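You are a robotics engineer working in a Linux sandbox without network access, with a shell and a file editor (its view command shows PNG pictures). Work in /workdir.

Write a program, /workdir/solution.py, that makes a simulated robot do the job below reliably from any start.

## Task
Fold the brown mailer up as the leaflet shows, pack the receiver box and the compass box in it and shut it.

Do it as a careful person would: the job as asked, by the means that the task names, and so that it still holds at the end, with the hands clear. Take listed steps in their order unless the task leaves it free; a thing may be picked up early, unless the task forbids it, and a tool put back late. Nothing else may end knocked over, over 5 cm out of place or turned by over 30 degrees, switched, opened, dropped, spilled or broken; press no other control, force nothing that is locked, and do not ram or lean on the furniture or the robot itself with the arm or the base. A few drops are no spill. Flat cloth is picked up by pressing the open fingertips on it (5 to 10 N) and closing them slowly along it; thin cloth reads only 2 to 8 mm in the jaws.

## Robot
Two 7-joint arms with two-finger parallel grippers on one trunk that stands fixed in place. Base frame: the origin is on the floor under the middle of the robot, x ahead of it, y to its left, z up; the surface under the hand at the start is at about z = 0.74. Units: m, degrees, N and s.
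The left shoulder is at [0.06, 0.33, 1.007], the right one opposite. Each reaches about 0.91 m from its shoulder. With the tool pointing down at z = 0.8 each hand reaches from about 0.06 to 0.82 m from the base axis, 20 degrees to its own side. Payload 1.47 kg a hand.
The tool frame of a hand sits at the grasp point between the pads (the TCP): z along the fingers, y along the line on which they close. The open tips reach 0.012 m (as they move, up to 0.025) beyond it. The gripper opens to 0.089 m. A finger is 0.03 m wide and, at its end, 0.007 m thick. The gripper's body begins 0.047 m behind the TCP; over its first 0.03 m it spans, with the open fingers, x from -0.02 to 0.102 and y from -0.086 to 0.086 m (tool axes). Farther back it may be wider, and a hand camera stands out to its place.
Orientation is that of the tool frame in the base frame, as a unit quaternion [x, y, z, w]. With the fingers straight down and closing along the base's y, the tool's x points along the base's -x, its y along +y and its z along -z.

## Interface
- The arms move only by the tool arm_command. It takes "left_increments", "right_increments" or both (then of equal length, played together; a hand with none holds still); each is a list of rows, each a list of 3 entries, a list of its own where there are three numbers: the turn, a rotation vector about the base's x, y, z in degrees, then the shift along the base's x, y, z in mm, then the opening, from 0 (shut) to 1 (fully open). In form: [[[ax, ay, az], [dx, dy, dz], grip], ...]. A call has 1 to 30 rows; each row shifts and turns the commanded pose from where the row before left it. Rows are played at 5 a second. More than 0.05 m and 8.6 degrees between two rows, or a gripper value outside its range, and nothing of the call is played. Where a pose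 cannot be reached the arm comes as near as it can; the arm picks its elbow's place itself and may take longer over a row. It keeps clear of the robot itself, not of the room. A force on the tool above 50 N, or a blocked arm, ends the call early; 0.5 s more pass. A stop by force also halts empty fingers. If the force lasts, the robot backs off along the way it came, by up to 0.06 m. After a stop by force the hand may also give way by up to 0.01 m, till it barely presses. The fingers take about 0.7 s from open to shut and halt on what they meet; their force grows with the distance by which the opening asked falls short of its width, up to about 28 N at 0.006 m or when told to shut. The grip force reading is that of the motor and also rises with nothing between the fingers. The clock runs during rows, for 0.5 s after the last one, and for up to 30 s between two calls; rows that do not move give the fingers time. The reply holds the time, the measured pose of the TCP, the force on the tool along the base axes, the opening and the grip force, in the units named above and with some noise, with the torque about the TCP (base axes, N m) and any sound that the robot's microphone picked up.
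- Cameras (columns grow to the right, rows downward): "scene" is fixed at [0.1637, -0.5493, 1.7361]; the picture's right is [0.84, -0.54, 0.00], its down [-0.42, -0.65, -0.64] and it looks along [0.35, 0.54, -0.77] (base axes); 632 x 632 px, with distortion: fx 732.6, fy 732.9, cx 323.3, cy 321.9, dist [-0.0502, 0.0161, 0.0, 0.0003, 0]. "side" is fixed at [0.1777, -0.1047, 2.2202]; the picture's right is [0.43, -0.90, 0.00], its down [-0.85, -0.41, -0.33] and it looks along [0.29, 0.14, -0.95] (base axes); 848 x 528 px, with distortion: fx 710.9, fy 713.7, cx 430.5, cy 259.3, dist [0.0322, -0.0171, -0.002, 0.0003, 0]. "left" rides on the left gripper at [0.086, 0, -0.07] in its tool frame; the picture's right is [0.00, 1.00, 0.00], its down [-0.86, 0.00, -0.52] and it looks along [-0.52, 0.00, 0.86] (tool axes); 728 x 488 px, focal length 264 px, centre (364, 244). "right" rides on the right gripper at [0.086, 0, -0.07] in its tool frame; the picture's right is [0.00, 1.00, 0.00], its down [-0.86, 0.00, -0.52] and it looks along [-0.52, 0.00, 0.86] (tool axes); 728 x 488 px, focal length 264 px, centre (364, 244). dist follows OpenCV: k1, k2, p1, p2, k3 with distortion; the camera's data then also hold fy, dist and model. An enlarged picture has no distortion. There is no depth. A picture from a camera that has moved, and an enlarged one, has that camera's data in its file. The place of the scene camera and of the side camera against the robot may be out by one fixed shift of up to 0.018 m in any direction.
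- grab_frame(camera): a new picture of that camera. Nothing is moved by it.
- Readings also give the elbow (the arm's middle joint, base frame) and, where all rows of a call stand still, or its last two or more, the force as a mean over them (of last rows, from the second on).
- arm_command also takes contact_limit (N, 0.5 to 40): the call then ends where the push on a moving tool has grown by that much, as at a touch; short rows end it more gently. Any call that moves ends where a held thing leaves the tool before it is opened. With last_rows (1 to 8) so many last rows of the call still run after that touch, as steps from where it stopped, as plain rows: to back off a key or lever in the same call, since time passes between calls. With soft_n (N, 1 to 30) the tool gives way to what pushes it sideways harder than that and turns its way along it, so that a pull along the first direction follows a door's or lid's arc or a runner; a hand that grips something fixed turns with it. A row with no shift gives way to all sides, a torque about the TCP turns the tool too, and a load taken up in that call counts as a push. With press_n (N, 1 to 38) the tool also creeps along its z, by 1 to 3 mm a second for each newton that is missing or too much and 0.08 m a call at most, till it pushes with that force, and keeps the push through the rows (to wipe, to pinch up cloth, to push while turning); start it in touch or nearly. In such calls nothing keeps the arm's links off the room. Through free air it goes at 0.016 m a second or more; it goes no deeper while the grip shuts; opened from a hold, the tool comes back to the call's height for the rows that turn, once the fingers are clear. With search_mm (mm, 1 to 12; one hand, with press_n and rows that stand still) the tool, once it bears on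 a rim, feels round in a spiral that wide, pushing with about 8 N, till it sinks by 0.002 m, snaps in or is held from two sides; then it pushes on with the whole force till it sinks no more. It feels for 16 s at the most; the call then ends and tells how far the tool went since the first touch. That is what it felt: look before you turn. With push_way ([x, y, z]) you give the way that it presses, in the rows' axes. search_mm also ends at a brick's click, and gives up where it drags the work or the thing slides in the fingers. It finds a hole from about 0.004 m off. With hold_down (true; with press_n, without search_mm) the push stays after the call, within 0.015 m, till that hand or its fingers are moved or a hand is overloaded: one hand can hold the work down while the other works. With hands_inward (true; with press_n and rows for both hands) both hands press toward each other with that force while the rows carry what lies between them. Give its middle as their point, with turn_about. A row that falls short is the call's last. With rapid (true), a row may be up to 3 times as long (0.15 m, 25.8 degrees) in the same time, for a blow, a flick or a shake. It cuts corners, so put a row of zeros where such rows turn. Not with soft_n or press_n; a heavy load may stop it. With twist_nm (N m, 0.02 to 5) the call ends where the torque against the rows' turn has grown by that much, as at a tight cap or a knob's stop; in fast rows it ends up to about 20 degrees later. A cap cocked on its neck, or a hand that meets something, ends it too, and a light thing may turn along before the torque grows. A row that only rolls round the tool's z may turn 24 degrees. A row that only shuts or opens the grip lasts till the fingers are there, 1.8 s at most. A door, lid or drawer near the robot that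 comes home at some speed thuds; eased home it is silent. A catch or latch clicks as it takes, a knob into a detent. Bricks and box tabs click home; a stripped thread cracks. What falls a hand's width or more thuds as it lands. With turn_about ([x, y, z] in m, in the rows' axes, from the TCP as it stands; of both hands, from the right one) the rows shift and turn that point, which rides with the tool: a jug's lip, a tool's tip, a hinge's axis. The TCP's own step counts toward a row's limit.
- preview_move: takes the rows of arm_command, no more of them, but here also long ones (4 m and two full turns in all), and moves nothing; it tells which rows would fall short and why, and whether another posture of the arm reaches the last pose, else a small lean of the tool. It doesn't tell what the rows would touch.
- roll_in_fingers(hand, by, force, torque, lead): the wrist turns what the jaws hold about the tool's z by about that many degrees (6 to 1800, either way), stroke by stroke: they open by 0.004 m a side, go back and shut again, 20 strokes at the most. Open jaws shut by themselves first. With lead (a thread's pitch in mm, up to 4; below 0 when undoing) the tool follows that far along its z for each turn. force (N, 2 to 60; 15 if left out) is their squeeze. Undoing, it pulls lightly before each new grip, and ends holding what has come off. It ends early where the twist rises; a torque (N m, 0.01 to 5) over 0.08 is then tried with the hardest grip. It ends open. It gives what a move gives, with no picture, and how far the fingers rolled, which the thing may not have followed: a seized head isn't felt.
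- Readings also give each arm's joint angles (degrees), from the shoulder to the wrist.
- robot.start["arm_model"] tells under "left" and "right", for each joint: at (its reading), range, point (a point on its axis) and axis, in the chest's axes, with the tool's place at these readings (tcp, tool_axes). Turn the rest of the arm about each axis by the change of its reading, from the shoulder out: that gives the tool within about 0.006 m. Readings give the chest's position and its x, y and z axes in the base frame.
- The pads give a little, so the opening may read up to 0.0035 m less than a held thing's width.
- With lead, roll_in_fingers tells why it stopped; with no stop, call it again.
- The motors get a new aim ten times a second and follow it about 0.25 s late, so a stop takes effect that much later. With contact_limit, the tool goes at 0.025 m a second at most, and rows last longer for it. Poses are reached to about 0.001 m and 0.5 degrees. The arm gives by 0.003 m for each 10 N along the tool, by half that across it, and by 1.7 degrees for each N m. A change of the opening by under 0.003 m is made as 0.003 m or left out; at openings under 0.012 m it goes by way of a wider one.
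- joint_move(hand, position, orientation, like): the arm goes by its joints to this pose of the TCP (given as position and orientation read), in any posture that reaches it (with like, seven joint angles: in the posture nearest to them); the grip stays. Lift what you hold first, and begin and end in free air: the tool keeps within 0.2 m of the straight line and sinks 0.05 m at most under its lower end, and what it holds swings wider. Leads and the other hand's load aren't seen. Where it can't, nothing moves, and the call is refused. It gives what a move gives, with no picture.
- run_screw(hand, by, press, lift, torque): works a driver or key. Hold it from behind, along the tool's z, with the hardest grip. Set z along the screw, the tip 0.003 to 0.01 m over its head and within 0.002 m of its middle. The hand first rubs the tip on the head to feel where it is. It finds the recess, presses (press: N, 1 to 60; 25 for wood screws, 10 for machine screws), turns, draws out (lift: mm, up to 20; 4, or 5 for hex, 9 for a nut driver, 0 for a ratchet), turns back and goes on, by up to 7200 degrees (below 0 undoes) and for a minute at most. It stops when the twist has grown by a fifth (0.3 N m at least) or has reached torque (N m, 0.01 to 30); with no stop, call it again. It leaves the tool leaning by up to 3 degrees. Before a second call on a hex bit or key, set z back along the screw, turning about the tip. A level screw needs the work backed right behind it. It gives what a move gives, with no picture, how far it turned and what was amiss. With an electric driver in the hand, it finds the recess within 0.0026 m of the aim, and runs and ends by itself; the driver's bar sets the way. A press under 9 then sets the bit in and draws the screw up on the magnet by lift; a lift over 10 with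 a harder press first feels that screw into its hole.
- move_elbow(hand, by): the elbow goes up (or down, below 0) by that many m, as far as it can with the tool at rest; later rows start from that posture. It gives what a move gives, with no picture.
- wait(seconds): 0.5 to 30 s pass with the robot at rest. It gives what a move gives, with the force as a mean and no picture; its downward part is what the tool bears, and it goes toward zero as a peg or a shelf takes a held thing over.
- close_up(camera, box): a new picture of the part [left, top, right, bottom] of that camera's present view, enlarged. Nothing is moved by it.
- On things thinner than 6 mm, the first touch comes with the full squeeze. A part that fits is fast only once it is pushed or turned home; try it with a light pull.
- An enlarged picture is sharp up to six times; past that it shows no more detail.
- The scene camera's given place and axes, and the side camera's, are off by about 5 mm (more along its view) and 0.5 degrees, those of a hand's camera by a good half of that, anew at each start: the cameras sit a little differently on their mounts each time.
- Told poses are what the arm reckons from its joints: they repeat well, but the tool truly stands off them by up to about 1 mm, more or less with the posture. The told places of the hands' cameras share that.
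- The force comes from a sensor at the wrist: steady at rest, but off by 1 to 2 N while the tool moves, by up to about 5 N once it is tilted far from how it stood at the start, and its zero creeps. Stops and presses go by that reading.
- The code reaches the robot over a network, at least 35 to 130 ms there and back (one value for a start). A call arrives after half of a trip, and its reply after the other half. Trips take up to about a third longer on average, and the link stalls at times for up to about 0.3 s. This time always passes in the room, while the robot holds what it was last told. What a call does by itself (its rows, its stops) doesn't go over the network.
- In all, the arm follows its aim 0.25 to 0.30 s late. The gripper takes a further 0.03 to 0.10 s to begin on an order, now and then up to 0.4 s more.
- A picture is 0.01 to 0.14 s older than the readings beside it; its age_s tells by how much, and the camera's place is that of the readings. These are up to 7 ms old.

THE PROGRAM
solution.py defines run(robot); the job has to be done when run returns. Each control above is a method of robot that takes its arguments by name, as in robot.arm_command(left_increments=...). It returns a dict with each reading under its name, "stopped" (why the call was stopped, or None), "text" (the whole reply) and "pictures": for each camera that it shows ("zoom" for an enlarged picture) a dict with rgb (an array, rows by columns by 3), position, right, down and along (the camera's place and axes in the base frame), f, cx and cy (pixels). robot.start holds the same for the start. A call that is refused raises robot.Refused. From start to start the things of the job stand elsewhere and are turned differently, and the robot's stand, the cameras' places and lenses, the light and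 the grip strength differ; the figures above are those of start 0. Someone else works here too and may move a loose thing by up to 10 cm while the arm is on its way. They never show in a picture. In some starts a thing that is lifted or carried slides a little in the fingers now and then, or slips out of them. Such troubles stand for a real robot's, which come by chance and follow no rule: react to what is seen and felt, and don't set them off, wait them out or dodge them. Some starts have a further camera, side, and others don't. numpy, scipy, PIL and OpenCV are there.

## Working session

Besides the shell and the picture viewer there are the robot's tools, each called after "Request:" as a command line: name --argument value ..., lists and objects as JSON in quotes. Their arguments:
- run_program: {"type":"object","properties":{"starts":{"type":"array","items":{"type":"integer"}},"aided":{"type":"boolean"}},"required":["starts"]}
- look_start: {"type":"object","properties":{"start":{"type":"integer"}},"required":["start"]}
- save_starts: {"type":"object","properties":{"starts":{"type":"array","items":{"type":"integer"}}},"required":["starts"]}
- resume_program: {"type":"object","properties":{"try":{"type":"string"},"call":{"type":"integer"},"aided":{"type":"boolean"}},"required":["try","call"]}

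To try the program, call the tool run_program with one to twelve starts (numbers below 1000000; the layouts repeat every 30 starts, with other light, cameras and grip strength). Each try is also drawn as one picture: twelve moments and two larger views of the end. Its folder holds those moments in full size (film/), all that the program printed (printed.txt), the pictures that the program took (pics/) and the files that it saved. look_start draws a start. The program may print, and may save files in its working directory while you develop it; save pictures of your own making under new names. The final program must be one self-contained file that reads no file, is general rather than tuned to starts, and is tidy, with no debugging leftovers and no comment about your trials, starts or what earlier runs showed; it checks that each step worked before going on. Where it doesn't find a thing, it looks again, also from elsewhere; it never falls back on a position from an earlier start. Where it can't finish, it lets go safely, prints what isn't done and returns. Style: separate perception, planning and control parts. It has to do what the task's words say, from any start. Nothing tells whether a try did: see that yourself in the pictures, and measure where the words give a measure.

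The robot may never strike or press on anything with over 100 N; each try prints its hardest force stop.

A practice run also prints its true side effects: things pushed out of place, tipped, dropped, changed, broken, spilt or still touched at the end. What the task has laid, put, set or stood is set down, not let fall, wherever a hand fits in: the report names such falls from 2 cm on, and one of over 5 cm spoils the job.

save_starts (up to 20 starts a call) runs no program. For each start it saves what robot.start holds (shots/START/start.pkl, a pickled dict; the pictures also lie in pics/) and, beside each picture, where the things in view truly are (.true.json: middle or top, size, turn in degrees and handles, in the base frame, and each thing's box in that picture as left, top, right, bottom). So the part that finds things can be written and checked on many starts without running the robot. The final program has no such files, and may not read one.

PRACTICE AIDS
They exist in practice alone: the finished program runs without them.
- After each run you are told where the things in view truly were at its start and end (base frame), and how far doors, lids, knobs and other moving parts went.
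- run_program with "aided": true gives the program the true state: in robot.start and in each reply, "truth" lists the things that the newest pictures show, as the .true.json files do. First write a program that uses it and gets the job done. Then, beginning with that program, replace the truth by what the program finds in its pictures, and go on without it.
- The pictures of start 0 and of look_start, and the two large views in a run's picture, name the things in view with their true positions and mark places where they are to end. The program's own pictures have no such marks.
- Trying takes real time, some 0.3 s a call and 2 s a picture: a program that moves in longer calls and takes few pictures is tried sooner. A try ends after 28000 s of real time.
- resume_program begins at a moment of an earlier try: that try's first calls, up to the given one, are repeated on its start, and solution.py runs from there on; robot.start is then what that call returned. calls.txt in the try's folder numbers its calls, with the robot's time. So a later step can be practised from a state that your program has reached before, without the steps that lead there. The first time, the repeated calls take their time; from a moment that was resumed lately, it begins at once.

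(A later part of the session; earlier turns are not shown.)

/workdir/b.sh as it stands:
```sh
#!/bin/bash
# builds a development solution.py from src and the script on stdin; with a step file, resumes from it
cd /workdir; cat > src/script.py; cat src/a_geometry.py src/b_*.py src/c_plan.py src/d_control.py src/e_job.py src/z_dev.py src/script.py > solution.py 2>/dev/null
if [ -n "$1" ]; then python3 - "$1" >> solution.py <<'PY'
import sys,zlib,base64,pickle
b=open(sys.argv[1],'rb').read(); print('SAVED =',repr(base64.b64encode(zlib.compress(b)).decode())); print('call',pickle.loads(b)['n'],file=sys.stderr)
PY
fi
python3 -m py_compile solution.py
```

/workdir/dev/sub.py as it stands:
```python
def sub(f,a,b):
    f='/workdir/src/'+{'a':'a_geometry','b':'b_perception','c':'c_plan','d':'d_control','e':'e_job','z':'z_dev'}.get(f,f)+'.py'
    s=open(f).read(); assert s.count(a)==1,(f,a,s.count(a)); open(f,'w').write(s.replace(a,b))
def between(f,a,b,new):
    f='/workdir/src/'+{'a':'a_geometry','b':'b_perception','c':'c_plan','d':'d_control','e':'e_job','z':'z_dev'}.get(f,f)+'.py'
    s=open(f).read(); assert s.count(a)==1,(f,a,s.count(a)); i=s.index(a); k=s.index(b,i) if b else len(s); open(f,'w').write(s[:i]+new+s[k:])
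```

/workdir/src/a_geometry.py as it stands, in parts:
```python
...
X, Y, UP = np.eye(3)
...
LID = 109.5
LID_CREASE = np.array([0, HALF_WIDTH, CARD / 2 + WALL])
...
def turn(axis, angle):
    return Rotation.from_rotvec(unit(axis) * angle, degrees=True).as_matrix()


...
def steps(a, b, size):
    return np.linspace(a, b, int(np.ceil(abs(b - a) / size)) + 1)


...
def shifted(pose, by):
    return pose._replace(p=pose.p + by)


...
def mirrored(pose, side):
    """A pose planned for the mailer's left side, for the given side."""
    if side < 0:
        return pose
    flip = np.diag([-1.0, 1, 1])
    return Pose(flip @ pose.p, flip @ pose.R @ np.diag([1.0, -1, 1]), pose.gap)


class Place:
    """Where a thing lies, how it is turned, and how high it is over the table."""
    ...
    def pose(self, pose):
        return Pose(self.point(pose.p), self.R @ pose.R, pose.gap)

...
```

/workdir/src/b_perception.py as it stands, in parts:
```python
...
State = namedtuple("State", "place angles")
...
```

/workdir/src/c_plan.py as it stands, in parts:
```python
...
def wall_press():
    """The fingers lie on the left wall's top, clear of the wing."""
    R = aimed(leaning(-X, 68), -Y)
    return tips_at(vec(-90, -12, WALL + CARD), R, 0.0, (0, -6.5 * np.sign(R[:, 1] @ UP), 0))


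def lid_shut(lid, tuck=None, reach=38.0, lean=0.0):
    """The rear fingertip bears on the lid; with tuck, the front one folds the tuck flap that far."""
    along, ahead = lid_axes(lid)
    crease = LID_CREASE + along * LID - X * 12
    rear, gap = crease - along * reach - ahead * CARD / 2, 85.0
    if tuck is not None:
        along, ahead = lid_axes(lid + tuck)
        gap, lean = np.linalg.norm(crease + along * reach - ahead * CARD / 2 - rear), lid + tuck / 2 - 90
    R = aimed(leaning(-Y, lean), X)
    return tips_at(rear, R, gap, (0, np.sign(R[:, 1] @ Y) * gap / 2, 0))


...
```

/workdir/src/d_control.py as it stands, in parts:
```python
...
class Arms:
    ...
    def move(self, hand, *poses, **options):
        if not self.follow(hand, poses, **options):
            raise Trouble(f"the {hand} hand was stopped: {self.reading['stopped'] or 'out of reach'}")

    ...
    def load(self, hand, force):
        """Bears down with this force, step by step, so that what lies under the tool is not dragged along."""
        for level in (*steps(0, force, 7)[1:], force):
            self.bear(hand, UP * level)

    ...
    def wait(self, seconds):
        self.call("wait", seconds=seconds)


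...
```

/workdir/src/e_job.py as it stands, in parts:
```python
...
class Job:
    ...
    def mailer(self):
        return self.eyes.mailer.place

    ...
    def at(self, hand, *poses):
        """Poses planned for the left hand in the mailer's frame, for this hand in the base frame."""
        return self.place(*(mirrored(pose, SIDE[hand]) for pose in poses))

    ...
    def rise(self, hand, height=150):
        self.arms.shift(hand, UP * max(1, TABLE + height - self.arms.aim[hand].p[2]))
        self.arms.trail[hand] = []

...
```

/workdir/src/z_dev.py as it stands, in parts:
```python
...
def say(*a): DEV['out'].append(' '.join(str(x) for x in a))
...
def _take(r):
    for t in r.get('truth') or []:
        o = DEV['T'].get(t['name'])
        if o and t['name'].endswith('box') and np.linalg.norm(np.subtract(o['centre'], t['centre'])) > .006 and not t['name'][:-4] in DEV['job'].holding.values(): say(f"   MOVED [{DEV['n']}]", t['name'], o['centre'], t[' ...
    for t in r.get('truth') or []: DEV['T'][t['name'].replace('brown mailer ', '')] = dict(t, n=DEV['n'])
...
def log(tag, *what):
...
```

```bash
cd /workdir; for s in 49 51 50; do echo == $s; tail -95 runs/065_start$s/calls.txt | awk '{printf "%s:%s:%s ", $1,$2,substr($4,1,4)} END {print ""}'; ls runs/065_start$s/pics | grep png | tail -8 | tr '\n' ' '; ls runs/065_start$s/film | tail -3| tr '\n' ' '; done; cat dev/m.py dev/mont.py
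```

```text
== 49
540:1198.0:arm_ 541:1199.6:arm_ 542:1201.5:join 543:1202.9:arm_ 544:1204.0:wait 545:1204.0:grab 546:1206.4:arm_ 547:1209.2:join 548:1210.6:arm_ 549:1212.8:arm_ 550:1219.3:arm_ 551:1222.5:arm_ 552:1238.1:wait 553:1242.3:arm_ 554:1243.8:arm_ 555:1246.4:join 556:1247.8:arm_ 557:1248.8:wait 558:1248.9:grab 559:1251.5:arm_ 560:1252.9:arm_ 561:1254.4:arm_ 562:1255.8:arm_ 563:1262.3:join 564:1263.7:arm_ 565:1268.2:arm_ 566:1269.4:arm_ 567:1270.6:arm_ 568:1272.0:arm_ 569:1273.5:arm_ 570:1274.7:arm_ 571:1276.5:arm_ 572:1278.3:arm_ 573:1281.1:join 574:1282.7:arm_ 575:1286.1:arm_ 576:1292.2:arm_ 577:1297.2:arm_ 578:1301.2:arm_ 579:1316.8:wait 580:1318.0:arm_ 581:1319.3:arm_ 582:1320.7:arm_ 583:1322.1:arm_ 584:1323.7:arm_ 585:1327.6:join 586:1328.9:arm_ 587:1330.9:arm_ 588:1332.7:arm_ 589:1335.4:join 590:1337.0:arm_ 591:1338.1:wait 592:1338.1:grab 593:1340.4:arm_ 594:1342.4:join 595:1343.8:arm_ 596:1345.3:arm_ 597:1347.3:join 598:1348.7:arm_ 599:1349.7:wait 600:1349.8:grab 601:1352.2:arm_ 602:1356.2:join 603:1357.6:arm_ 604:1362.1:arm_ 605:1363.4:arm_ 606:1364.6:arm_ 607:1366.0:arm_ 608:1367.4:arm_ 609:1368.5:arm_ 610:1370.3:arm_ 611:1372.0:arm_ 612:1374.9:join 613:1376.4:arm_ 614:1379.8:arm_ 615:1385.8:arm_ 616:1390.8:arm_ 617:1394.7:arm_ 618:1410.3:wait 619:1411.5:arm_ 620:1412.9:arm_ 621:1414.2:arm_ 622:1415.4:arm_ 623:1417.0:arm_ 624:1420.9:join 625:1422.3:arm_ 626:1424.1:arm_ 627:1425.9:arm_ 628:1428.6:join 629:1430.2:arm_ 630:1431.2:wait 631:1431.3:grab 632:1434.0:arm_ 633:1436.0:join 634:1437.4:arm_ 
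565_left.png 579_left.png 590_left.png 601_right.png 615_right.png 650_right.png 658_right.png 690_right.png 09_986s.png 10_1238s.png 11_1437s.png == 51
545:1224.2:arm_ 546:1225.7:arm_ 547:1227.7:join 548:1229.9:arm_ 549:1230.9:wait 550:1231.0:grab 551:1233.4:arm_ 552:1236.1:join 553:1237.5:arm_ 554:1239.7:arm_ 555:1246.2:arm_ 556:1249.4:arm_ 557:1265.0:wait 558:1269.2:arm_ 559:1270.9:arm_ 560:1273.5:join 561:1274.9:arm_ 562:1275.9:wait 563:1276.0:grab 564:1278.2:arm_ 565:1279.6:arm_ 566:1281.1:arm_ 567:1282.5:arm_ 568:1289.0:join 569:1290.4:arm_ 570:1294.9:arm_ 571:1296.1:arm_ 572:1297.3:arm_ 573:1298.7:arm_ 574:1300.1:arm_ 575:1301.3:arm_ 576:1303.7:arm_ 577:1305.5:arm_ 578:1309.1:join 579:1310.4:arm_ 580:1313.8:arm_ 581:1320.0:arm_ 582:1325.0:arm_ 583:1329.0:arm_ 584:1344.6:wait 585:1345.9:arm_ 586:1347.3:arm_ 587:1348.6:arm_ 588:1349.8:arm_ 589:1351.4:arm_ 590:1355.3:join 591:1356.7:arm_ 592:1358.5:arm_ 593:1360.2:arm_ 594:1362.9:join 595:1364.5:arm_ 596:1365.6:wait 597:1365.6:grab 598:1369.0:arm_ 599:1371.0:join 600:1372.4:arm_ 601:1374.3:arm_ 602:1377.9:join 603:1379.3:arm_ 604:1380.4:wait 605:1380.4:grab 606:1382.9:arm_ 607:1386.8:join 608:1388.4:arm_ 609:1393.0:arm_ 610:1394.1:arm_ 611:1395.4:arm_ 612:1396.7:arm_ 613:1398.3:arm_ 614:1399.5:arm_ 615:1401.3:arm_ 616:1403.1:arm_ 617:1406.9:join 618:1408.4:arm_ 619:1411.8:arm_ 620:1418.0:arm_ 621:1423.0:arm_ 622:1427.0:arm_ 623:1442.5:wait 624:1443.7:arm_ 625:1445.1:arm_ 626:1446.5:arm_ 627:1447.9:arm_ 628:1450.3:arm_ 629:1454.2:join 630:1456.4:arm_ 631:1458.3:arm_ 632:1460.1:arm_ 633:1463.9:join 634:1465.7:arm_ 635:1466.7:wait 636:1466.8:grab 637:1469.4:arm_ 638:1473.2:join 639:1474.6:arm_ 
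571_left.png 585_left.png 596_left.png 607_right.png 621_right.png 656_right.png 664_right.png 697_right.png 09_1060s.png 10_1314s.png 11_1475s.png == 50
500:1151.4:wait 501:1153.9:arm_ 502:1155.3:arm_ 503:1156.8:arm_ 504:1158.6:arm_ 505:1160.3:arm_ 506:1163.0:join 507:1164.5:arm_ 508:1165.6:wait 509:1165.7:grab 510:1168.8:arm_ 511:1171.7:join 512:1173.2:arm_ 513:1175.5:arm_ 514:1182.1:arm_ 515:1185.4:arm_ 516:1201.0:wait 517:1205.3:arm_ 518:1206.9:arm_ 519:1209.6:join 520:1211.1:arm_ 521:1212.2:wait 522:1212.3:grab 523:1214.9:arm_ 524:1216.4:arm_ 525:1218.1:arm_ 526:1219.5:arm_ 527:1222.9:join 528:1224.4:arm_ 529:1226.3:arm_ 530:1227.2:join 531:1228.6:arm_ 532:1229.8:wait 533:1229.9:grab 534:1232.4:arm_ 535:1233.8:arm_ 536:1238.4:join 537:1240.1:arm_ 538:1244.3:arm_ 539:1246.0:arm_ 540:1247.7:arm_ 541:1249.8:join 542:1251.3:arm_ 543:1252.4:wait 544:1252.5:grab 545:1255.2:arm_ 546:1258.2:join 547:1259.7:arm_ 548:1261.9:arm_ 549:1268.6:arm_ 550:1271.9:arm_ 551:1287.5:wait 552:1291.8:arm_ 553:1293.4:arm_ 554:1296.1:join 555:1297.5:arm_ 556:1298.7:wait 557:1298.8:grab 558:1301.1:arm_ 559:1302.6:arm_ 560:1304.3:arm_ 561:1306.0:arm_ 562:1312.5:join 563:1314.0:arm_ 564:1318.7:arm_ 565:1320.0:arm_ 566:1321.2:arm_ 567:1322.7:arm_ 568:1324.2:arm_ 569:1325.4:arm_ 570:1327.5:arm_ 571:1329.4:arm_ 572:1332.3:join 573:1333.9:arm_ 574:1337.4:arm_ 575:1343.5:arm_ 576:1348.5:arm_ 577:1352.6:arm_ 578:1368.3:wait 579:1369.5:arm_ 580:1371.0:arm_ 581:1372.5:arm_ 582:1373.8:arm_ 583:1375.5:arm_ 584:1379.5:join 585:1380.9:arm_ 586:1382.8:arm_ 587:1384.6:arm_ 588:1387.5:join 589:1389.1:arm_ 590:1390.3:wait 591:1390.4:grab 592:1393.0:arm_ 593:1395.1:join 594:1396.6:arm_ 
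534_right.png 545_left.png 564_left.png 578_left.png 589_left.png 600_right.png 614_right.png 649_right.png 09_1026s.png 10_1212s.png 11_1397s.png import sys,glob
from PIL import Image
# montage of film frames: m.py run idx... 
d=glob.glob(f'/workdir/runs/{int(sys.argv[1]):03d}_*')[0]; fs=sorted(glob.glob(d+'/film/*.png')); ids=[int(a) for a in sys.argv[2:]]
ims=[Image.open(fs[i]) for i in ids]; w,h=ims[0].size; c=min(3,len(ims))
W=Image.new('RGB',(w*c,h*((len(ims)+c-1)//c)))
for i,im in enumerate(ims): W.paste(im,(w*(i%c),h*(i//c)))
W.save('/workdir/pics/m.png'); print([fs[i].split('/')[-1] for i in ids])
import sys,glob
from PIL import Image
def mont(fs,c=3,w=480,out='/workdir/pics/m.png'):
    ims=[Image.open(f) if isinstance(f,str) else Image.fromarray(f) for f in fs]; h=int(w*ims[0].size[1]/ims[0].size[0])
    W=Image.new('RGB',(w*c,h*((len(ims)+c-1)//c)))
    for i,im in enumerate(ims): W.paste(im.resize((w,h),Image.LANCZOS) if im.size!=(w,h) else im,(w*(i%c),h*(i//c)))
    W.save(out)
if __name__=='__main__': mont(sys.argv[3:],int(sys.argv[1]),int(sys.argv[2]))
```

```bash
cd /workdir; python3 dev/mont.py 3 560 runs/065_start49/pics/{601,615,650}_right.png runs/065_start51/pics/{607,621,656}_right.png runs/065_start50/pics/{600,614,649}_right.png
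```

```text
(no output)
```

View /workdir/pics/m.png

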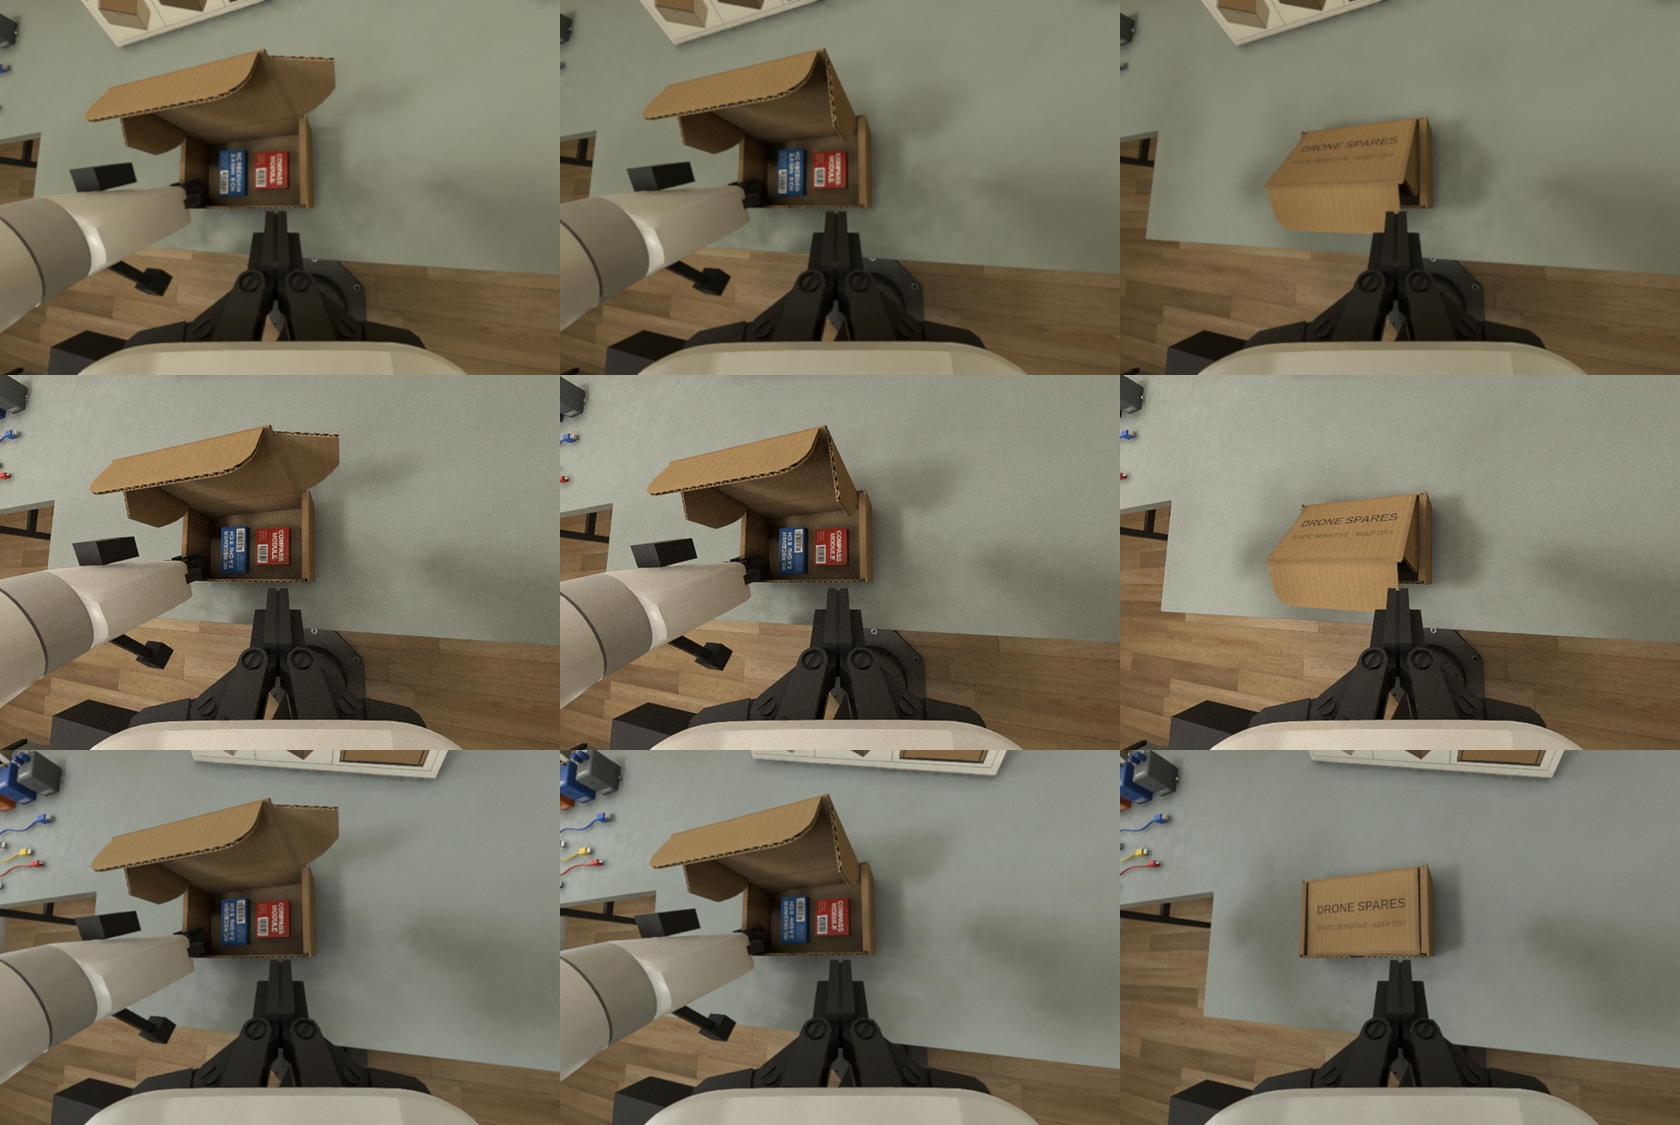

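```bash
cd /workdir; cat > dev/shut_replay.py <<'E'
def script(j, first):
    arms, eyes, hand, holder = j.arms, j.eyes, 'right', 'left'
    push = [shifted(lid_shut(0, reach=25), Y * 15), *(lid_shut(a, reach=np.interp(a, (0, 40), (25, 38))) for a in steps(0, 55, 5))]
    fold = [lid_shut(55, a) for a in steps(50, 113, 6)]
    lead = [lid_shut(a, 113) for a in steps(55, 68, 3)]
    press = [lid_shut(a, lean=-5) for a in steps(70, 93, 3)]
    p0, now = mirrored(push[0], 1), arms.pose(hand)
    R = now.R @ p0.R.T; yaw = np.degrees(np.arctan2(R[1, 0], R[0, 0])); o = now.p - turn(UP, yaw) @ p0.p
    eyes.mailer = State(Place(o[0], o[1], yaw), {})
    say('== 99', o, yaw, (arms.pose(holder).p - j.at(holder, wall_press())[0].p) @ j.mailer.R); log('start', hand, holder)
    for path in (push[:4], push[4:7], push[7:10], push[10:], fold[:4], fold[4:8], fold[8:], lead[:3], lead[3:], press[:1], press[1:4], press[4:]):
        arms.move(hand, *j.at(hand, *path), pace=5, settle=1)
        log('shutting', hand, holder)
        for c in ('scene', 'left'): _take(arms.robot.grab_frame(camera=c))
        log('   seen', hand)
E
cat dev/shut_replay.py | ./b.sh
```

```text
(no output)
```

Request:
resume_program --try "runs/065_start49" --call 574 --aided true

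```text
start 49: the program ran to its end; ended at 1310 s after 36 calls; force stops 0; side effects: dx mailer lid is still touched; dx mailer left roll is still touched; picture: runs/066_start49/film.png
truly, at the start (base frame, m): brown mailer middle [0.545, 0.12, 0.741], turned 0.0 degrees; receiver box middle [0.574, 0.463, 0.748], turned -81.0 degrees; brown mailer inside top [0.545, 0.124, 0.743], turned 0.0 degrees; compass box middle [0.615, -0.21, 0.748], turned 70.0 degrees; brown mailer left lid wing middle [0.441, 0.291, 0.741], turned to 0.0 degrees (shut 90.0, open 0.0); brown mailer left front ear middle [0.43, 0.035, 0.741], turned to -0.0 degrees (shut 90.0, open 0.0); brown mailer front wall middle [0.545, 0.034, 0.741], turned to 0.0 degrees (shut 90.0, open 0.0); brown mailer left back ear middle [0.43, 0.205, 0.741], turned to 0.0 degrees (shut 90.0, open 0.0); brown mailer lid middle [0.545, 0.291, 0.741], turned to -0.0 degrees (shut 90.0, open 0.0); brown mailer tuck flap middle [0.545, 0.371, 0.741], turned to -0.0 degrees (shut 90.0, open 0.0); brown mailer back wall middle [0.545, 0.206, 0.741], turned to -0.0 degrees (shut 90.0, open 0.0); brown mailer left outer wall middle [0.422, 0.12, 0.741], turned to -0.0 degrees (shut 90.0, open 0.0); brown mailer left wall top middle [0.389, 0.12, 0.741], turned to -0.0 degrees (shut 90.0, open 0.0); brown mailer left inner wall middle [0.357, 0.12, 0.741], turned to -0.0 degrees (shut 90.0, open 0.0); brown mailer right front ear middle [0.66, 0.036, 0.741], turned to -0.0 degrees (shut 90.0, open 0.0); brown mailer right lid wing middle [0.649, 0.292, 0.741], turned to 0.0 degrees (shut 90.0, open 0.0)
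truly, at the end (base frame, m): brown mailer middle [0.51, -0.004, 0.741], turned -90.0 degrees; receiver box middle [0.51, 0.029, 0.751], turned 180.0 degrees; compass box middle [0.509, -0.037, 0.751], turned 179.0 degrees; brown mailer left wall top middle [0.511, 0.086, 0.801], turned to 89.2 degrees (shut 90.0, open 0.0); brown mailer front wall middle [0.454, -0.004, 0.771], turned to 89.2 degrees (shut 90.0, open 0.0); brown mailer left outer wall middle [0.511, 0.089, 0.771], turned to 89.8 degrees (shut 90.0, open 0.0); brown mailer tuck flap middle [0.457, -0.004, 0.77], turned to 88.4 degrees (shut 90.0, open 0.0); brown mailer left lid wing middle [0.511, 0.078, 0.776], turned to 89.0 degrees (shut 90.0, open 0.0); brown mailer left inner wall middle [0.511, 0.082, 0.772], turned to 90.1 degrees (shut 90.0, open 0.0); brown mailer left front ear middle [0.479, 0.086, 0.77], turned to 89.9 degrees (shut 90.0, open 0.0); brown mailer lid middle [0.511, -0.004, 0.798], turned to 91.2 degrees (shut 90.0, open 0.0); brown mailer left back ear middle [0.542, 0.085, 0.769], turned to 89.9 degrees (shut 90.0, open 0.0); brown mailer right front ear middle [0.478, -0.094, 0.77], turned to 89.5 degrees (shut 90.0, open 0.0); brown mailer right wall top middle [0.51, -0.095, 0.801], turned to 87.7 degrees (shut 90.0, open 0.0); brown mailer right lid wing middle [0.51, -0.087, 0.776], turned to 89.0 degrees (shut 90.0, open 0.0); brown mailer right inner wall middle [0.51, -0.091, 0.772], turned to 91.6 degrees (shut 90.0, open 0.0)
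truly, parts that move: brown mailer left lid wing turns from 90 (shut) to 0 (open) degrees: 0 at the start, -23.5 to 147.1 on the way, 89 at the end; brown mailer left front ear turns from 90 (shut) to 0 (open) degrees: -0 at the start, -12.2 to 153.1 on the way, 89.9 at the end; brown mailer front wall turns from 90 (shut) to 0 (open) degrees: 0 at the start, 0 to 140.7 on the way, 89.2 at the end; brown mailer left back ear turns from 90 (shut) to 0 (open) degrees: 0 at the start, -14.1 to 150.5 on the way, 89.9 at the end; brown mailer lid turns from 90 (shut) to 0 (open) degrees: -0 at the start, -2.5 to 91.2 on the way, 91.2 at the end; brown mailer tuck flap turns from 90 (shut) to 0 (open) degrees: -0 at the start, -1.2 to 114.2 on the way, 88.4 at the end; brown mailer back wall turns from 90 (shut) to 0 (open) degrees: -0 at the start, -0 to 142.8 on the way, 91.3 at the end; brown mailer left outer wall turns from 90 (shut) to 0 (open) degrees: -0 at the start, -0 to 94.2 on the way, 89.8 at the end
real 83 s, cpu 2
```

```bash
cd /workdir; grep -v "   seen" runs/066*/log.txt | sed 's/ \(L\|R\)\(B\|F\)E=[0-9]*?\?//g; s/ \(L\|R\)\(IW\|OW\|WT\)=[0-9]*?\?//g; s/  */ /g; s/\[ /[/g'; ls runs/066*/pics | tr '\n' ' '
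```

```text
== 99 [512.2 -3.4 810.7] -90.16213861770687 [1. 0.3 -2.5]
[0 t1283] start |r e[0. 0. 0.] F[0.8 0.1 -0.2] g84.8/85 |l e[0. 0. 0.] F[-0.5 -0. 11.3] g0.0/0 | BW=90 FW=90 LLW=87 RLW=89 TF=64 | off [0.6 -1.2 1. ] 0 tilt 0
[1 t1288] shutting |r e[0.4 0.4 -0.3] F[0.5 1.8 0.4] g84.8/85 |l e[-0.1 0.1 0. ] F[-0.7 -0. 11.4] g0.0/0 | BW=91 FW=90 LLW=87 lid=6 RLW=89 TF=64 | off [0.6 -1.2 1. ] 0 tilt 0
[2 t1290] shutting |r e[0. 1.1 1.1] F[1.3 2.1 3.1] g85.6/85 |l e[-0.1 0.1 0. ] F[-0.7 0.1 11.6] g0.0/0 | BW=91 FW=90 LLW=87 lid=20 RLW=89 TF=64 | off [0.6 -1.2 1. ] 0 tilt 0
[3 t1292] shutting |r e[-0.3 0.1 1.3] F[1.3 1.2 4. ] g85.6/85 |l e[-0.1 0.1 0. ] F[-0.8 0.1 11.3] g0.0/0 | BW=91 FW=90 LLW=88 lid=35 RLW=89 TF=64 | off [0.6 -1.2 1. ] 0 tilt 0
[4 t1294] shutting |r e[-0.6 0.1 0.8] F[0.7 1.1 3.1] g85.2/85 |l e[-0.1 0.1 0. ] F[-0.6 0.2 11.4] g0.0/0 | BW=91 FW=90 LLW=88 lid=50 RLW=89 TF=64 | off [0.6 -1.2 1. ] 0 tilt 0
[5 t1297] shutting |r e[0.2 0.2 0.1] F[-0.1 -0.2 1.2] g64.8/65 |l e[-0. 0.1 0. ] F[-0.6 0.3 11.5] g0.0/0 | BW=91? FW=90 LLW=88 lid=52 RLW=89 TF=73 | off [0.6 -1.2 1. ] 0 tilt 0
[6 t1299] shutting |r e[0.4 -0.2 0.6] F[1.1 -1.6 2. ] g54.0/56 |l e[-0.1 0.1 0. ] F[-1. 0.2 11.3] g0.0/0 | BW=91? FW=90 LLW=88 lid=53 RLW=89 TF=94 | off [0.6 -1.2 1. ] 0 tilt 0
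[7 t1300] shutting |r e[-0. -0.8 0.4] F[0. -2.6 2.3] g44.8/44 |l e[-0.2 0.1 0.1] F[-0.9 0.1 11.5] g0.0/0 | BW=91? FW=90 LLW=88 lid=54 RLW=89 TF=114 | off [0.6 -1.2 1. ] 0 tilt 0
[8 t1302] shutting |r e[0.1 -0.8 0.8] F[-0.1 -2.2 2. ] g44.8/44 |l e[-0.2 0.2 0.1] F[-0.9 0.5 11.3] g0.0/0 | BW=91? FW=90 LLW=88 lid=57 RLW=89 TF=114 | off [0.6 -1.2 1. ] 0 tilt 0
[9 t1304] shutting |r e[0.3 -0.6 0.8] F[0.7 -2.4 2.6] g45.2/44 |l e[-0.2 0.2 0.1] F[-0.8 0.4 11.4] g0.0/0 | BW=91? FW=90 LLW=88 lid=65 RLW=89 TF=114 | off [0.6 -1.2 1. ] 0 tilt 0
[10 t1306] shutting |r e[0. 0.8 1.2] F[2. 2. 3.3] g86.0/85 |l e[-0.2 0.2 0.1] F[-0.7 0.4 11.6] g0.0/0 | BW=91? FW=89 LLW=88 lid=65 RLW=89 TF=103 | off [0.6 -2.2 1. ] 0 tilt 0
[11 t1308] shutting |r e[0. 0.2 0.7] F[1.5 0.8 2.5] g85.6/85 |l e[-0.2 0.2 0.1] F[-0.8 0.3 11.5] g0.0/0 | BW=91? FW=89 LLW=89 lid=75 RLW=89 TF=100 | off [0.6 -2.2 1. ] 0 tilt 0
[12 t1310] shutting |r e[-0.1 0.1 0.8] F[1. 0.2 3.3] g85.6/85 |l e[-0.2 0.2 0.1] F[-0.7 0.6 11.3] g0.0/0 | BW=91? FW=89 LLW=89 lid=91 RLW=89 TF=88 | off [0.6 -2.2 1. ] 0 tilt 0
634_scene.json 634_scene.png 635_left.json 635_left.png 637_scene.json 637_scene.png 638_left.json 638_left.png 640_scene.json 640_scene.png 641_left.json 641_left.png 643_scene.json 643_scene.png 644_left.json 644_left.png 646_scene.json 646_scene.png 647_left.json 647_left.png 649_scene.json 649_scene.png 650_left.json 650_left.png 652_scene.json 652_scene.png 653_left.json 653_left.png 655_scene.json 655_scene.png 656_left.json 656_left.png 658_scene.json 658_scene.png 659_left.json 659_left.png 661_scene.json 661_scene.png 662_left.json 662_left.png 664_scene.json 664_scene.png 665_left.json 665_left.png 667_scene.json 667_scene.png 668_left.json 668_left.png 
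```

```bash
cd /workdir; cat > dev/shut_replay2.py <<'E'
def script(j, first):
    arms, eyes, hand, holder = j.arms, j.eyes, 'right', 'left'
    eyes.mailer = State(Place(512.2, -3.4, -90.16), {})
    say('== 99'); log('start', hand, holder)
    for c in ('scene', 'left', 'right'): _take(arms.robot.grab_frame(camera=c))
    arms.wait(0.5); log('   seen', hand)
    say((arms.pose(hand).p - j.at(hand, lid_shut(68, 113))[0].p) @ j.mailer.R)
    arms.aim[hand] = arms.aim[hand]._replace(gap=lid_shut(68, 113).gap)
    press = [lid_shut(a, lean=-5) for a in steps(70, 93, 3)]
    arms.move(hand, *j.at(hand, *press), pace=5, settle=1)
    log('shutting', hand, holder)
E
cat dev/shut_replay2.py | ./b.sh
```

```text
(no output)
```

Request:
resume_program --try "runs/065_start49" --call 577 --aided true

```text
start 49: the program ran to its end; ended at 1303 s after 5 calls; force stops 0; side effects: dx mailer lid is still touched; dx mailer left roll is still touched; picture: runs/067_start49/film.png
truly, at the start (base frame, m): brown mailer middle [0.545, 0.12, 0.741], turned 0.0 degrees; receiver box middle [0.574, 0.463, 0.748], turned -81.0 degrees; brown mailer inside top [0.545, 0.124, 0.743], turned 0.0 degrees; compass box middle [0.615, -0.21, 0.748], turned 70.0 degrees; brown mailer left lid wing middle [0.441, 0.291, 0.741], turned to 0.0 degrees (shut 90.0, open 0.0); brown mailer left front ear middle [0.43, 0.035, 0.741], turned to -0.0 degrees (shut 90.0, open 0.0); brown mailer front wall middle [0.545, 0.034, 0.741], turned to 0.0 degrees (shut 90.0, open 0.0); brown mailer left back ear middle [0.43, 0.205, 0.741], turned to 0.0 degrees (shut 90.0, open 0.0); brown mailer lid middle [0.545, 0.291, 0.741], turned to -0.0 degrees (shut 90.0,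 open 0.0); brown mailer tuck flap middle [0.545, 0.371, 0.741], turned to -0.0 degrees (shut 90.0, open 0.0); brown mailer back wall middle [0.545, 0.206, 0.741], turned to -0.0 degrees (shut 90.0, open 0.0); brown mailer left outer wall middle [0.422, 0.12, 0.741], turned to -0.0 degrees (shut 90.0, open 0.0); brown mailer left wall top middle [0.389, 0.12, 0.741], turned to -0.0 degrees (shut 90.0, open 0.0); brown mailer left inner wall middle [0.357, 0.12, 0.741], turned to -0.0 degrees (shut 90.0, open 0.0); brown mailer right front ear middle [0.66, 0.036, 0.741], turned to -0.0 degrees (shut 90.0, open 0.0); brown mailer right lid wing middle [0.649, 0.292, 0.741], turned to 0.0 degrees (shut 90.0, open 0.0)
truly, at the end (base frame, m): brown mailer middle [0.511, -0.004, 0.741], turned -90.0 degrees; receiver box middle [0.51, 0.029, 0.751], turned 180.0 degrees; brown mailer inside top [0.515, -0.004, 0.743], turned -90.0 degrees; compass box middle [0.51, -0.037, 0.751], turned 179.0 degrees; brown mailer left wall top middle [0.511, 0.086, 0.801], turned to 89.2 degrees (shut 90.0, open 0.0); brown mailer tuck flap middle [0.441, -0.004, 0.786], turned to 56.5 degrees (shut 90.0, open 0.0); brown mailer left lid wing middle [0.509, 0.078, 0.782], turned to 88.9 degrees (shut 90.0, open 0.0); brown mailer left outer wall middle [0.511, 0.089, 0.771], turned to 89.9 degrees (shut 90.0, open 0.0); brown mailer left inner wall middle [0.511, 0.082, 0.772], turned to 90.1 degrees (shut 90.0, open 0.0); brown mailer front wall middle [0.454, -0.004, 0.771], turned to 90.5 degrees (shut 90.0, open 0.0); brown mailer lid middle [0.511, -0.004, 0.804], turned to 85.2 degrees (shut 90.0, open 0.0); brown mailer left front ear middle [0.48, 0.086, 0.769], turned to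 89.9 degrees (shut 90.0, open 0.0); brown mailer right lid wing middle [0.508, -0.087, 0.782], turned to 88.9 degrees (shut 90.0, open 0.0); brown mailer right wall top middle [0.51, -0.094, 0.801], turned to 87.7 degrees (shut 90.0, open 0.0); brown mailer right inner wall middle [0.51, -0.091, 0.772], turned to 91.6 degrees (shut 90.0, open 0.0); brown mailer right outer wall middle [0.51, -0.098, 0.771], turned to 89.5 degrees (shut 90.0, open 0.0)
truly, parts that move: brown mailer left lid wing turns from 90 (shut) to 0 (open) degrees: 0 at the start, 0 to 88.9 on the way, 88.9 at the end; brown mailer left front ear turns from 90 (shut) to 0 (open) degrees: -0 at the start, -0 to 89.9 on the way, 89.9 at the end; brown mailer front wall turns from 90 (shut) to 0 (open) degrees: 0 at the start, 0 to 90.5 on the way, 90.5 at the end; brown mailer left back ear turns from 90 (shut) to 0 (open) degrees: 0 at the start, 0 to 0 on the way, 0 at the end; brown mailer lid turns from 90 (shut) to 0 (open) degrees: -0 at the start, -1.3 to 85.2 on the way, 85.2 at the end; brown mailer tuck flap turns from 90 (shut) to 0 (open) degrees: -0 at the start, -0 to 114.1 on the way, 56.5 at the end; brown mailer back wall turns from 90 (shut) to 0 (open) degrees: -0 at the start, -0 to 89.6 on the way, 89.6 at the end; brown mailer left outer wall turns from 90 (shut) to 0 (open) degrees: -0 at the start, -0 to 90.2 on the way, 89.9 at the end
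real 16 s, cpu 1
```

```bash
cd /workdir; cat runs/067*/log.txt | sed 's/ \(L\|R\)\(B\|F\)E=[0-9]*?\?//g; s/ \(L\|R\)\(IW\|OW\|WT\)=[0-9]*?\?//g; s/  */ /g; s/\[ /[/g'; ls runs/067*/pics | tr '\n' ' '
```

```text
== 99
[0 t1297] start |r e[0. 0. 0.] F[0.6 -2. 2.5] g45.6/46 |l e[0. 0. 0.] F[-0.7 0.4 11.5] g0.0/0 | FW=90 LLW=89 lid=64 RLW=89 TF=114 | off [0.6 -1.2 1. ] 0 tilt 0
[1 t1298] seen |r e[-0. 0.1 0. ] F[0.7 -2.1 2.3] g45.6/46 | FW=90 LLW=89 lid=64 RLW=89 TF=114 | off [0.6 -1.2 1. ] 0 tilt 0
[0.6 -0.8 1.4]
[2 t1302] shutting |r e[-1. 4.4 4.3] F[1.5 3. 7.5] g86.4/85 |l e[-0.1 0.1 0. ] F[-0.8 0.3 11.5] g0.0/0 | FW=90 LLW=89 lid=85 RLW=89 TF=56 | off [0.6 -1.2 1. ] 0 tilt 0
637_scene.json 637_scene.png 638_left.json 638_left.png 639_right.json 639_right.png 
```

```bash
cd /workdir; python3 - <<'E'
exec(open('dev/sub.py').read())
sub('c','def lid_shut(lid, tuck=None, reach=38.0, lean=0.0):','def lid_shut(lid, tuck=None, lean=0.0):')
sub('c','''    crease = LID_CREASE + along * LID - X * 12
''','''    crease, reach = LID_CREASE + along * LID - X * 12, 27
''')
sub('e','''        push = [shifted(lid_shut(0, reach=25), Y * 15), *(lid_shut(a, reach=np.interp(a, (0, 40), (25, 38))) for a in steps(0, 55, 5))]
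''','''        push = [shifted(lid_shut(0), Y * 15), *(lid_shut(a) for a in steps(0, 55, 5))]
''')
sub('e','steps(55, 68, 3)','steps(55, 73, 3)')
sub('e','steps(70, 93, 3)','steps(76, 93, 3)')
E
cat > dev/shut_replay.py <<'E'
def script(j, first):
    arms, eyes, hand, holder = j.arms, j.eyes, 'right', 'left'
    push = [shifted(lid_shut(0), Y * 15), *(lid_shut(a) for a in steps(0, 55, 5))]
    fold = [lid_shut(55, a) for a in steps(50, 113, 6)]
    lead = [lid_shut(a, 113) for a in steps(55, 73, 3)]
    press = [lid_shut(a, lean=-5) for a in steps(76, 93, 3)]
    eyes.mailer = State(Place(512.2, -3.4, -90.16), {})
    say('== 99'); log('start', hand, holder)
    for path in (push, fold, lead, press[:1], press[1:]):
        arms.move(hand, *j.at(hand, *path), pace=5, settle=1)
        log('shutting', hand, holder)
        _take(arms.robot.grab_frame(camera='left'))
    arms.wait(15); j.rise(hand); arms.wait(5); log('risen', hand)
E
cat dev/shut_replay.py | ./b.sh
```

```text
(no output)
```

Request:
resume_program --try "runs/065_start49" --call 574 --aided true

```text
start 49: the program ran to its end; ended at 1328 s after 14 calls; force stops 0; side effects: dx mailer left roll is still touched; picture: runs/068_start49/film.png
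truly, at the start (base frame, m): brown mailer middle [0.545, 0.12, 0.741], turned 0.0 degrees; receiver box middle [0.574, 0.463, 0.748], turned -81.0 degrees; brown mailer inside top [0.545, 0.124, 0.743], turned 0.0 degrees; compass box middle [0.615, -0.21, 0.748], turned 70.0 degrees; brown mailer left lid wing middle [0.441, 0.291, 0.741], turned to 0.0 degrees (shut 90.0, open 0.0); brown mailer left front ear middle [0.43, 0.035, 0.741], turned to -0.0 degrees (shut 90.0, open 0.0); brown mailer front wall middle [0.545, 0.034, 0.741], turned to 0.0 degrees (shut 90.0, open 0.0); brown mailer left back ear middle [0.43, 0.205, 0.741], turned to 0.0 degrees (shut 90.0, open 0.0); brown mailer lid middle [0.545, 0.291, 0.741], turned to -0.0 degrees (shut 90.0, open 0.0); brown mailer tuck flap middle [0.545, 0.371, 0.741], turned to -0.0 degrees (shut 90.0, open 0.0); brown mailer back wall middle [0.545, 0.206, 0.741], turned to -0.0 degrees (shut 90.0, open 0.0); brown mailer left outer wall middle [0.422, 0.12, 0.741], turned to -0.0 degrees (shut 90.0, open 0.0); brown mailer left wall top middle [0.389, 0.12, 0.741], turned to -0.0 degrees (shut 90.0, open 0.0); brown mailer left inner wall middle [0.357, 0.12, 0.741], turned to -0.0 degrees (shut 90.0, open 0.0); brown mailer right front ear middle [0.66, 0.036, 0.741], turned to -0.0 degrees (shut 90.0, open 0.0); brown mailer right lid wing middle [0.649, 0.292, 0.741], turned to 0.0 degrees (shut 90.0, open 0.0)
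truly, at the end (base frame, m): brown mailer middle [0.512, -0.004, 0.741], turned -90.0 degrees; receiver box middle [0.511, 0.029, 0.751], turned -180.0 degrees; brown mailer inside top [0.516, -0.004, 0.743], turned -90.0 degrees; compass box middle [0.512, -0.037, 0.751], turned 180.0 degrees; brown mailer left wall top middle [0.512, 0.086, 0.801], turned to 89.2 degrees (shut 90.0, open 0.0); brown mailer left outer wall middle [0.512, 0.089, 0.771], turned to 89.5 degrees (shut 90.0, open 0.0); brown mailer left lid wing middle [0.513, 0.078, 0.777], turned to 89.0 degrees (shut 90.0, open 0.0); brown mailer left inner wall middle [0.512, 0.082, 0.772], turned to 90.1 degrees (shut 90.0, open 0.0); brown mailer left front ear middle [0.48, 0.086, 0.77], turned to 89.5 degrees (shut 90.0, open 0.0); brown mailer lid middle [0.513, -0.004, 0.798], turned to 91.5 degrees (shut 90.0, open 0.0); brown mailer front wall middle [0.456, -0.005, 0.771], turned to 89.6 degrees (shut 90.0, open 0.0); brown mailer tuck flap middle [0.459, -0.005, 0.77], turned to 88.0 degrees (shut 90.0, open 0.0); brown mailer back wall middle [0.568, -0.004, 0.771], turned to 90.8 degrees (shut 90.0, open 0.0); brown mailer right wall top middle [0.513, -0.095, 0.801], turned to 87.7 degrees (shut 90.0, open 0.0); brown mailer right lid wing middle [0.514, -0.087, 0.777], turned to 89.0 degrees (shut 90.0, open 0.0); brown mailer right inner wall middle [0.513, -0.091, 0.772], turned to 91.6 degrees (shut 90.0, open 0.0)
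truly, parts that move: brown mailer left lid wing turns from 90 (shut) to 0 (open) degrees: 0 at the start, 0 to 89 on the way, 89 at the end; brown mailer left front ear turns from 90 (shut) to 0 (open) degrees: -0 at the start, -0 to 89.9 on the way, 89.5 at the end; brown mailer front wall turns from 90 (shut) to 0 (open) degrees: 0 at the start, 0 to 89.8 on the way, 89.6 at the end; brown mailer left back ear turns from 90 (shut) to 0 (open) degrees: 0 at the start, 0 to 0 on the way, 0 at the end; brown mailer lid turns from 90 (shut) to 0 (open) degrees: -0 at the start, -1.3 to 91.5 on the way, 91.5 at the end; brown mailer tuck flap turns from 90 (shut) to 0 (open) degrees: -0 at the start, -0 to 110.7 on the way, 88 at the end; brown mailer back wall turns from 90 (shut) to 0 (open) degrees: -0 at the start, -0 to 91.3 on the way, 90.8 at the end; brown mailer left outer wall turns from 90 (shut) to 0 (open) degrees: -0 at the start, -0 to 90.2 on the way, 89.5 at the end
real 104 s, cpu 1
```

```bash
cd /workdir; cat runs/068*/log.txt | sed 's/ \(L\|R\)\(B\|F\)E=[0-9]*?\?//g; s/ \(L\|R\)\(IW\|OW\|WT\)=[0-9]*?\?//g; s/  */ /g; s/\[ /[/g'; python3 dev/mont.py 3 560 runs/068*/pics/*left.png
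```

```text
== 99
[0 t1283] start |r e[0. 0. 0.] F[0.8 0.1 -0.2] g84.8/85 |l e[0. 0. 0.] F[-0.5 -0. 11.3] g0.0/0 | BW=90 FW=90 LLW=87 RLW=89 TF=64 | off [0.6 -1.2 1. ] 0 tilt 0
[2 t1292] shutting |r e[0.2 -0.3 1.1] F[0.2 0.2 2.6] g85.2/85 |l e[-0. 0.1 0. ] F[-0.6 0.1 11.4] g0.0/0 | BW=91 FW=90 LLW=89 lid=51 RLW=89 TF=64 | off [0.6 -1.2 1. ] 0 tilt 0
[3 t1297] shutting |r e[-0.2 -1.7 1.1] F[0.3 -4. 3.1] g32.0/32 |l e[-0.2 0.3 0.1] F[-0.6 0.4 11.3] g0.0/0 | BW=91 FW=90 LLW=88 lid=54 RLW=89 TF=111 | off [0.6 -1.2 1. ] 0 tilt 0
[4 t1300] shutting |r e[0.1 -1.4 0.3] F[1. -3.3 1.6] g32.4/32 |l e[-0.2 0.8 0.2] F[-0.5 1.4 11.2] g0.0/0 | BW=91? FW=90 LLW=88 lid=73 RLW=89 TF=108 | off [0.6 -0.2 1. ] 0 tilt 0
[5 t1303] shutting |r e[-0. 1.4 2.2] F[2.8 0.2 2.7] g85.2/85 |l e[-0.2 0.8 0.2] F[-0.6 1.3 11. ] g0.0/0 | BW=91? FW=90 LLW=88 lid=74 RLW=89 TF=101 | off [0.6 -0.2 1. ] 0 tilt 0
[6 t1305] shutting |r e[0.5 0.2 1.5] F[1.1 0.1 2.7] g85.2/85 |l e[-0.2 0.8 0.2] F[-0.5 1.3 10.9] g0.0/0 | BW=91? FW=90 LLW=89 lid=92 RLW=89 TF=88 | off [0.6 -0.2 1. ] 0 tilt 0
[9 t1328] risen |r e[0.1 -0.4 0.7] F[0.5 0. 0.3] g84.8/85 | BW=91 FW=90 LLW=89 lid=92 RLW=89 TF=88 | off [0.6 -0.2 1. ] 0 tilt 0
```

```bash
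cd /workdir; sed -n 60,260p runs/065_start56/calls.txt | awk '{printf "%s:%s:%s ", $1,$2,substr($4,1,4)} END {print ""}' | sed 's/:arm_//g'; ls runs/065_start56/pics | grep png | head -40 | tr '\n' ' '; ls runs/065_start56/film | tr '\n' ' '
```

```text
60:121.9 61:123.1 62:125.1 63:126.2 64:127.6 65:129.2 66:130.6 67:132.0 68:133.2 69:134.6 70:135.7 71:136.9 72:138.9 73:140.9 74:143.1 75:145.5 76:148.3 77:149.9 78:150.8 79:154.7:join 80:155.7:wait 81:155.8:grab 82:158.4 83:163.0:join 84:166.5 85:173.1 86:175.1 87:190.7:wait 88:193.6 89:195.2 90:197.0 91:198.8 92:200.3 93:202.6:join 94:204.4 95:209.6:join 96:210.7:wait 97:210.7:grab 98:214.1 99:217.4:join 100:221.6 101:223.3 102:226.3 103:227.7 104:229.1 105:231.0 106:233.7:join 107:234.8:wait 108:234.8:grab 109:236.8:join 110:237.9:wait 111:237.9:grab 112:240.5 113:244.2:join 114:248.4 115:250.0 116:253.4:join 117:254.4:wait 118:254.5:grab 119:258.2:join 120:262.4 121:264.0 122:266.0 123:267.6 124:269.9 125:271.3 126:273.0 127:277.2:join 128:281.7 129:282.9 130:284.1 131:285.3 132:286.7 133:288.3 134:289.6 135:294.1 136:302.6:wait 137:305.4 138:307.0 139:308.6 140:310.2 141:312.3 142:314.1 143:315.3:join 144:316.9 145:321.5 146:322.6 147:323.8 148:325.0 149:326.4 150:327.8 151:329.2 152:330.4 153:336.0 154:338.8 155:354.3:wait 156:359.5 157:361.1 158:362.7 159:363.7 160:365.3 161:368.7:join 162:370.4 163:372.1 164:376.4:join 165:377.8 166:378.9:wait 167:378.9:grab 168:381.7 169:385.4:join 170:386.8 171:388.5 172:392.8:join 173:394.2 174:395.2:wait 175:395.3:grab 176:398.3:join 177:399.3:wait 178:399.4:grab 179:402.4 180:405.7:join 181:407.1 182:408.2:wait 183:408.2:grab 184:411.4:join 185:413.3 186:416.6:join 187:418.0 188:419.1:wait 189:419.1:grab 190:422.0 191:423.6 192:426.8:join 193:428.4 194:432.6 195:434.1 196:435.9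 197:439.6:join 198:441.2 199:442.2:wait 200:442.3:grab 201:445.0 202:448.3:join 203:449.7 204:453.9 205:455.4 206:457.4 207:459.2 208:460.6 209:461.9 210:463.9 211:465.5 212:469.8:join 213:471.4 214:476.0 215:477.2 216:478.4 217:479.8 218:481.4 219:482.9 220:484.1 221:488.5 222:497.1:wait 223:499.9 224:501.5 225:503.1 226:504.8 227:506.7 228:508.5 229:509.7:join 230:511.3 231:515.9 232:517.1 233:518.2 234:519.4 235:520.8 236:522.2 237:523.6 238:524.8 239:530.4 240:533.2 241:548.7:wait 242:553.9 243:555.5 244:557.1 245:558.0 246:559.6 247:563.0:join 248:564.6 249:566.4 250:570.8:join 251:572.3 252:573.3:wait 253:573.4:grab 254:577.1 255:578.7 256:582.6:join 257:584.2 258:588.4 259:589.9 260:591.9 
000_left.png 000_right.png 000_scene.png 000_side.png 005_left.png 010_right.png 015_left.png 019_left.png 024_right.png 028_right.png 032_right.png 036_right.png 052_right.png 057_left.png 073_right.png 101_right.png 121_right.png 134_right.png 137_right.png 146_left.png 202_right.png 210_right.png 214_left.png 219_right.png 225_right.png 237_left.png 295_right.png 311_right.png 316_right.png 328_left.png 342_left.png 357_left.png 368_left.png 380_right.png 394_right.png 408_right.png 423_left.png 454_left.png 473_left.png 485_left.png 00_0s.png 01_43s.png 02_103s.png 03_150s.png 04_253s.png 05_359s.png 06_554s.png 07_762s.png 08_939s.png 09_1098s.png 10_1354s.png 11_1552s.png 
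```

```bash
cd /workdir; python3 dev/mont.py 3 600 runs/065_start56/pics/{137_right,146_left,202_right,225_right,237_left,295_right}.png; python3 - <<'E'
import json
for n in ('137_right','146_left','225_right','237_left'): print(json.load(open(f'/workdir/runs/065_start56/pics/{n}.json'))['position'])
E
```

```text
[0.4954, -0.1291, 1.0401]
[0.4263, 0.1294, 1.0396]
[0.4323, -0.1338, 1.0407]
[0.4318, 0.1252, 1.0396]
```

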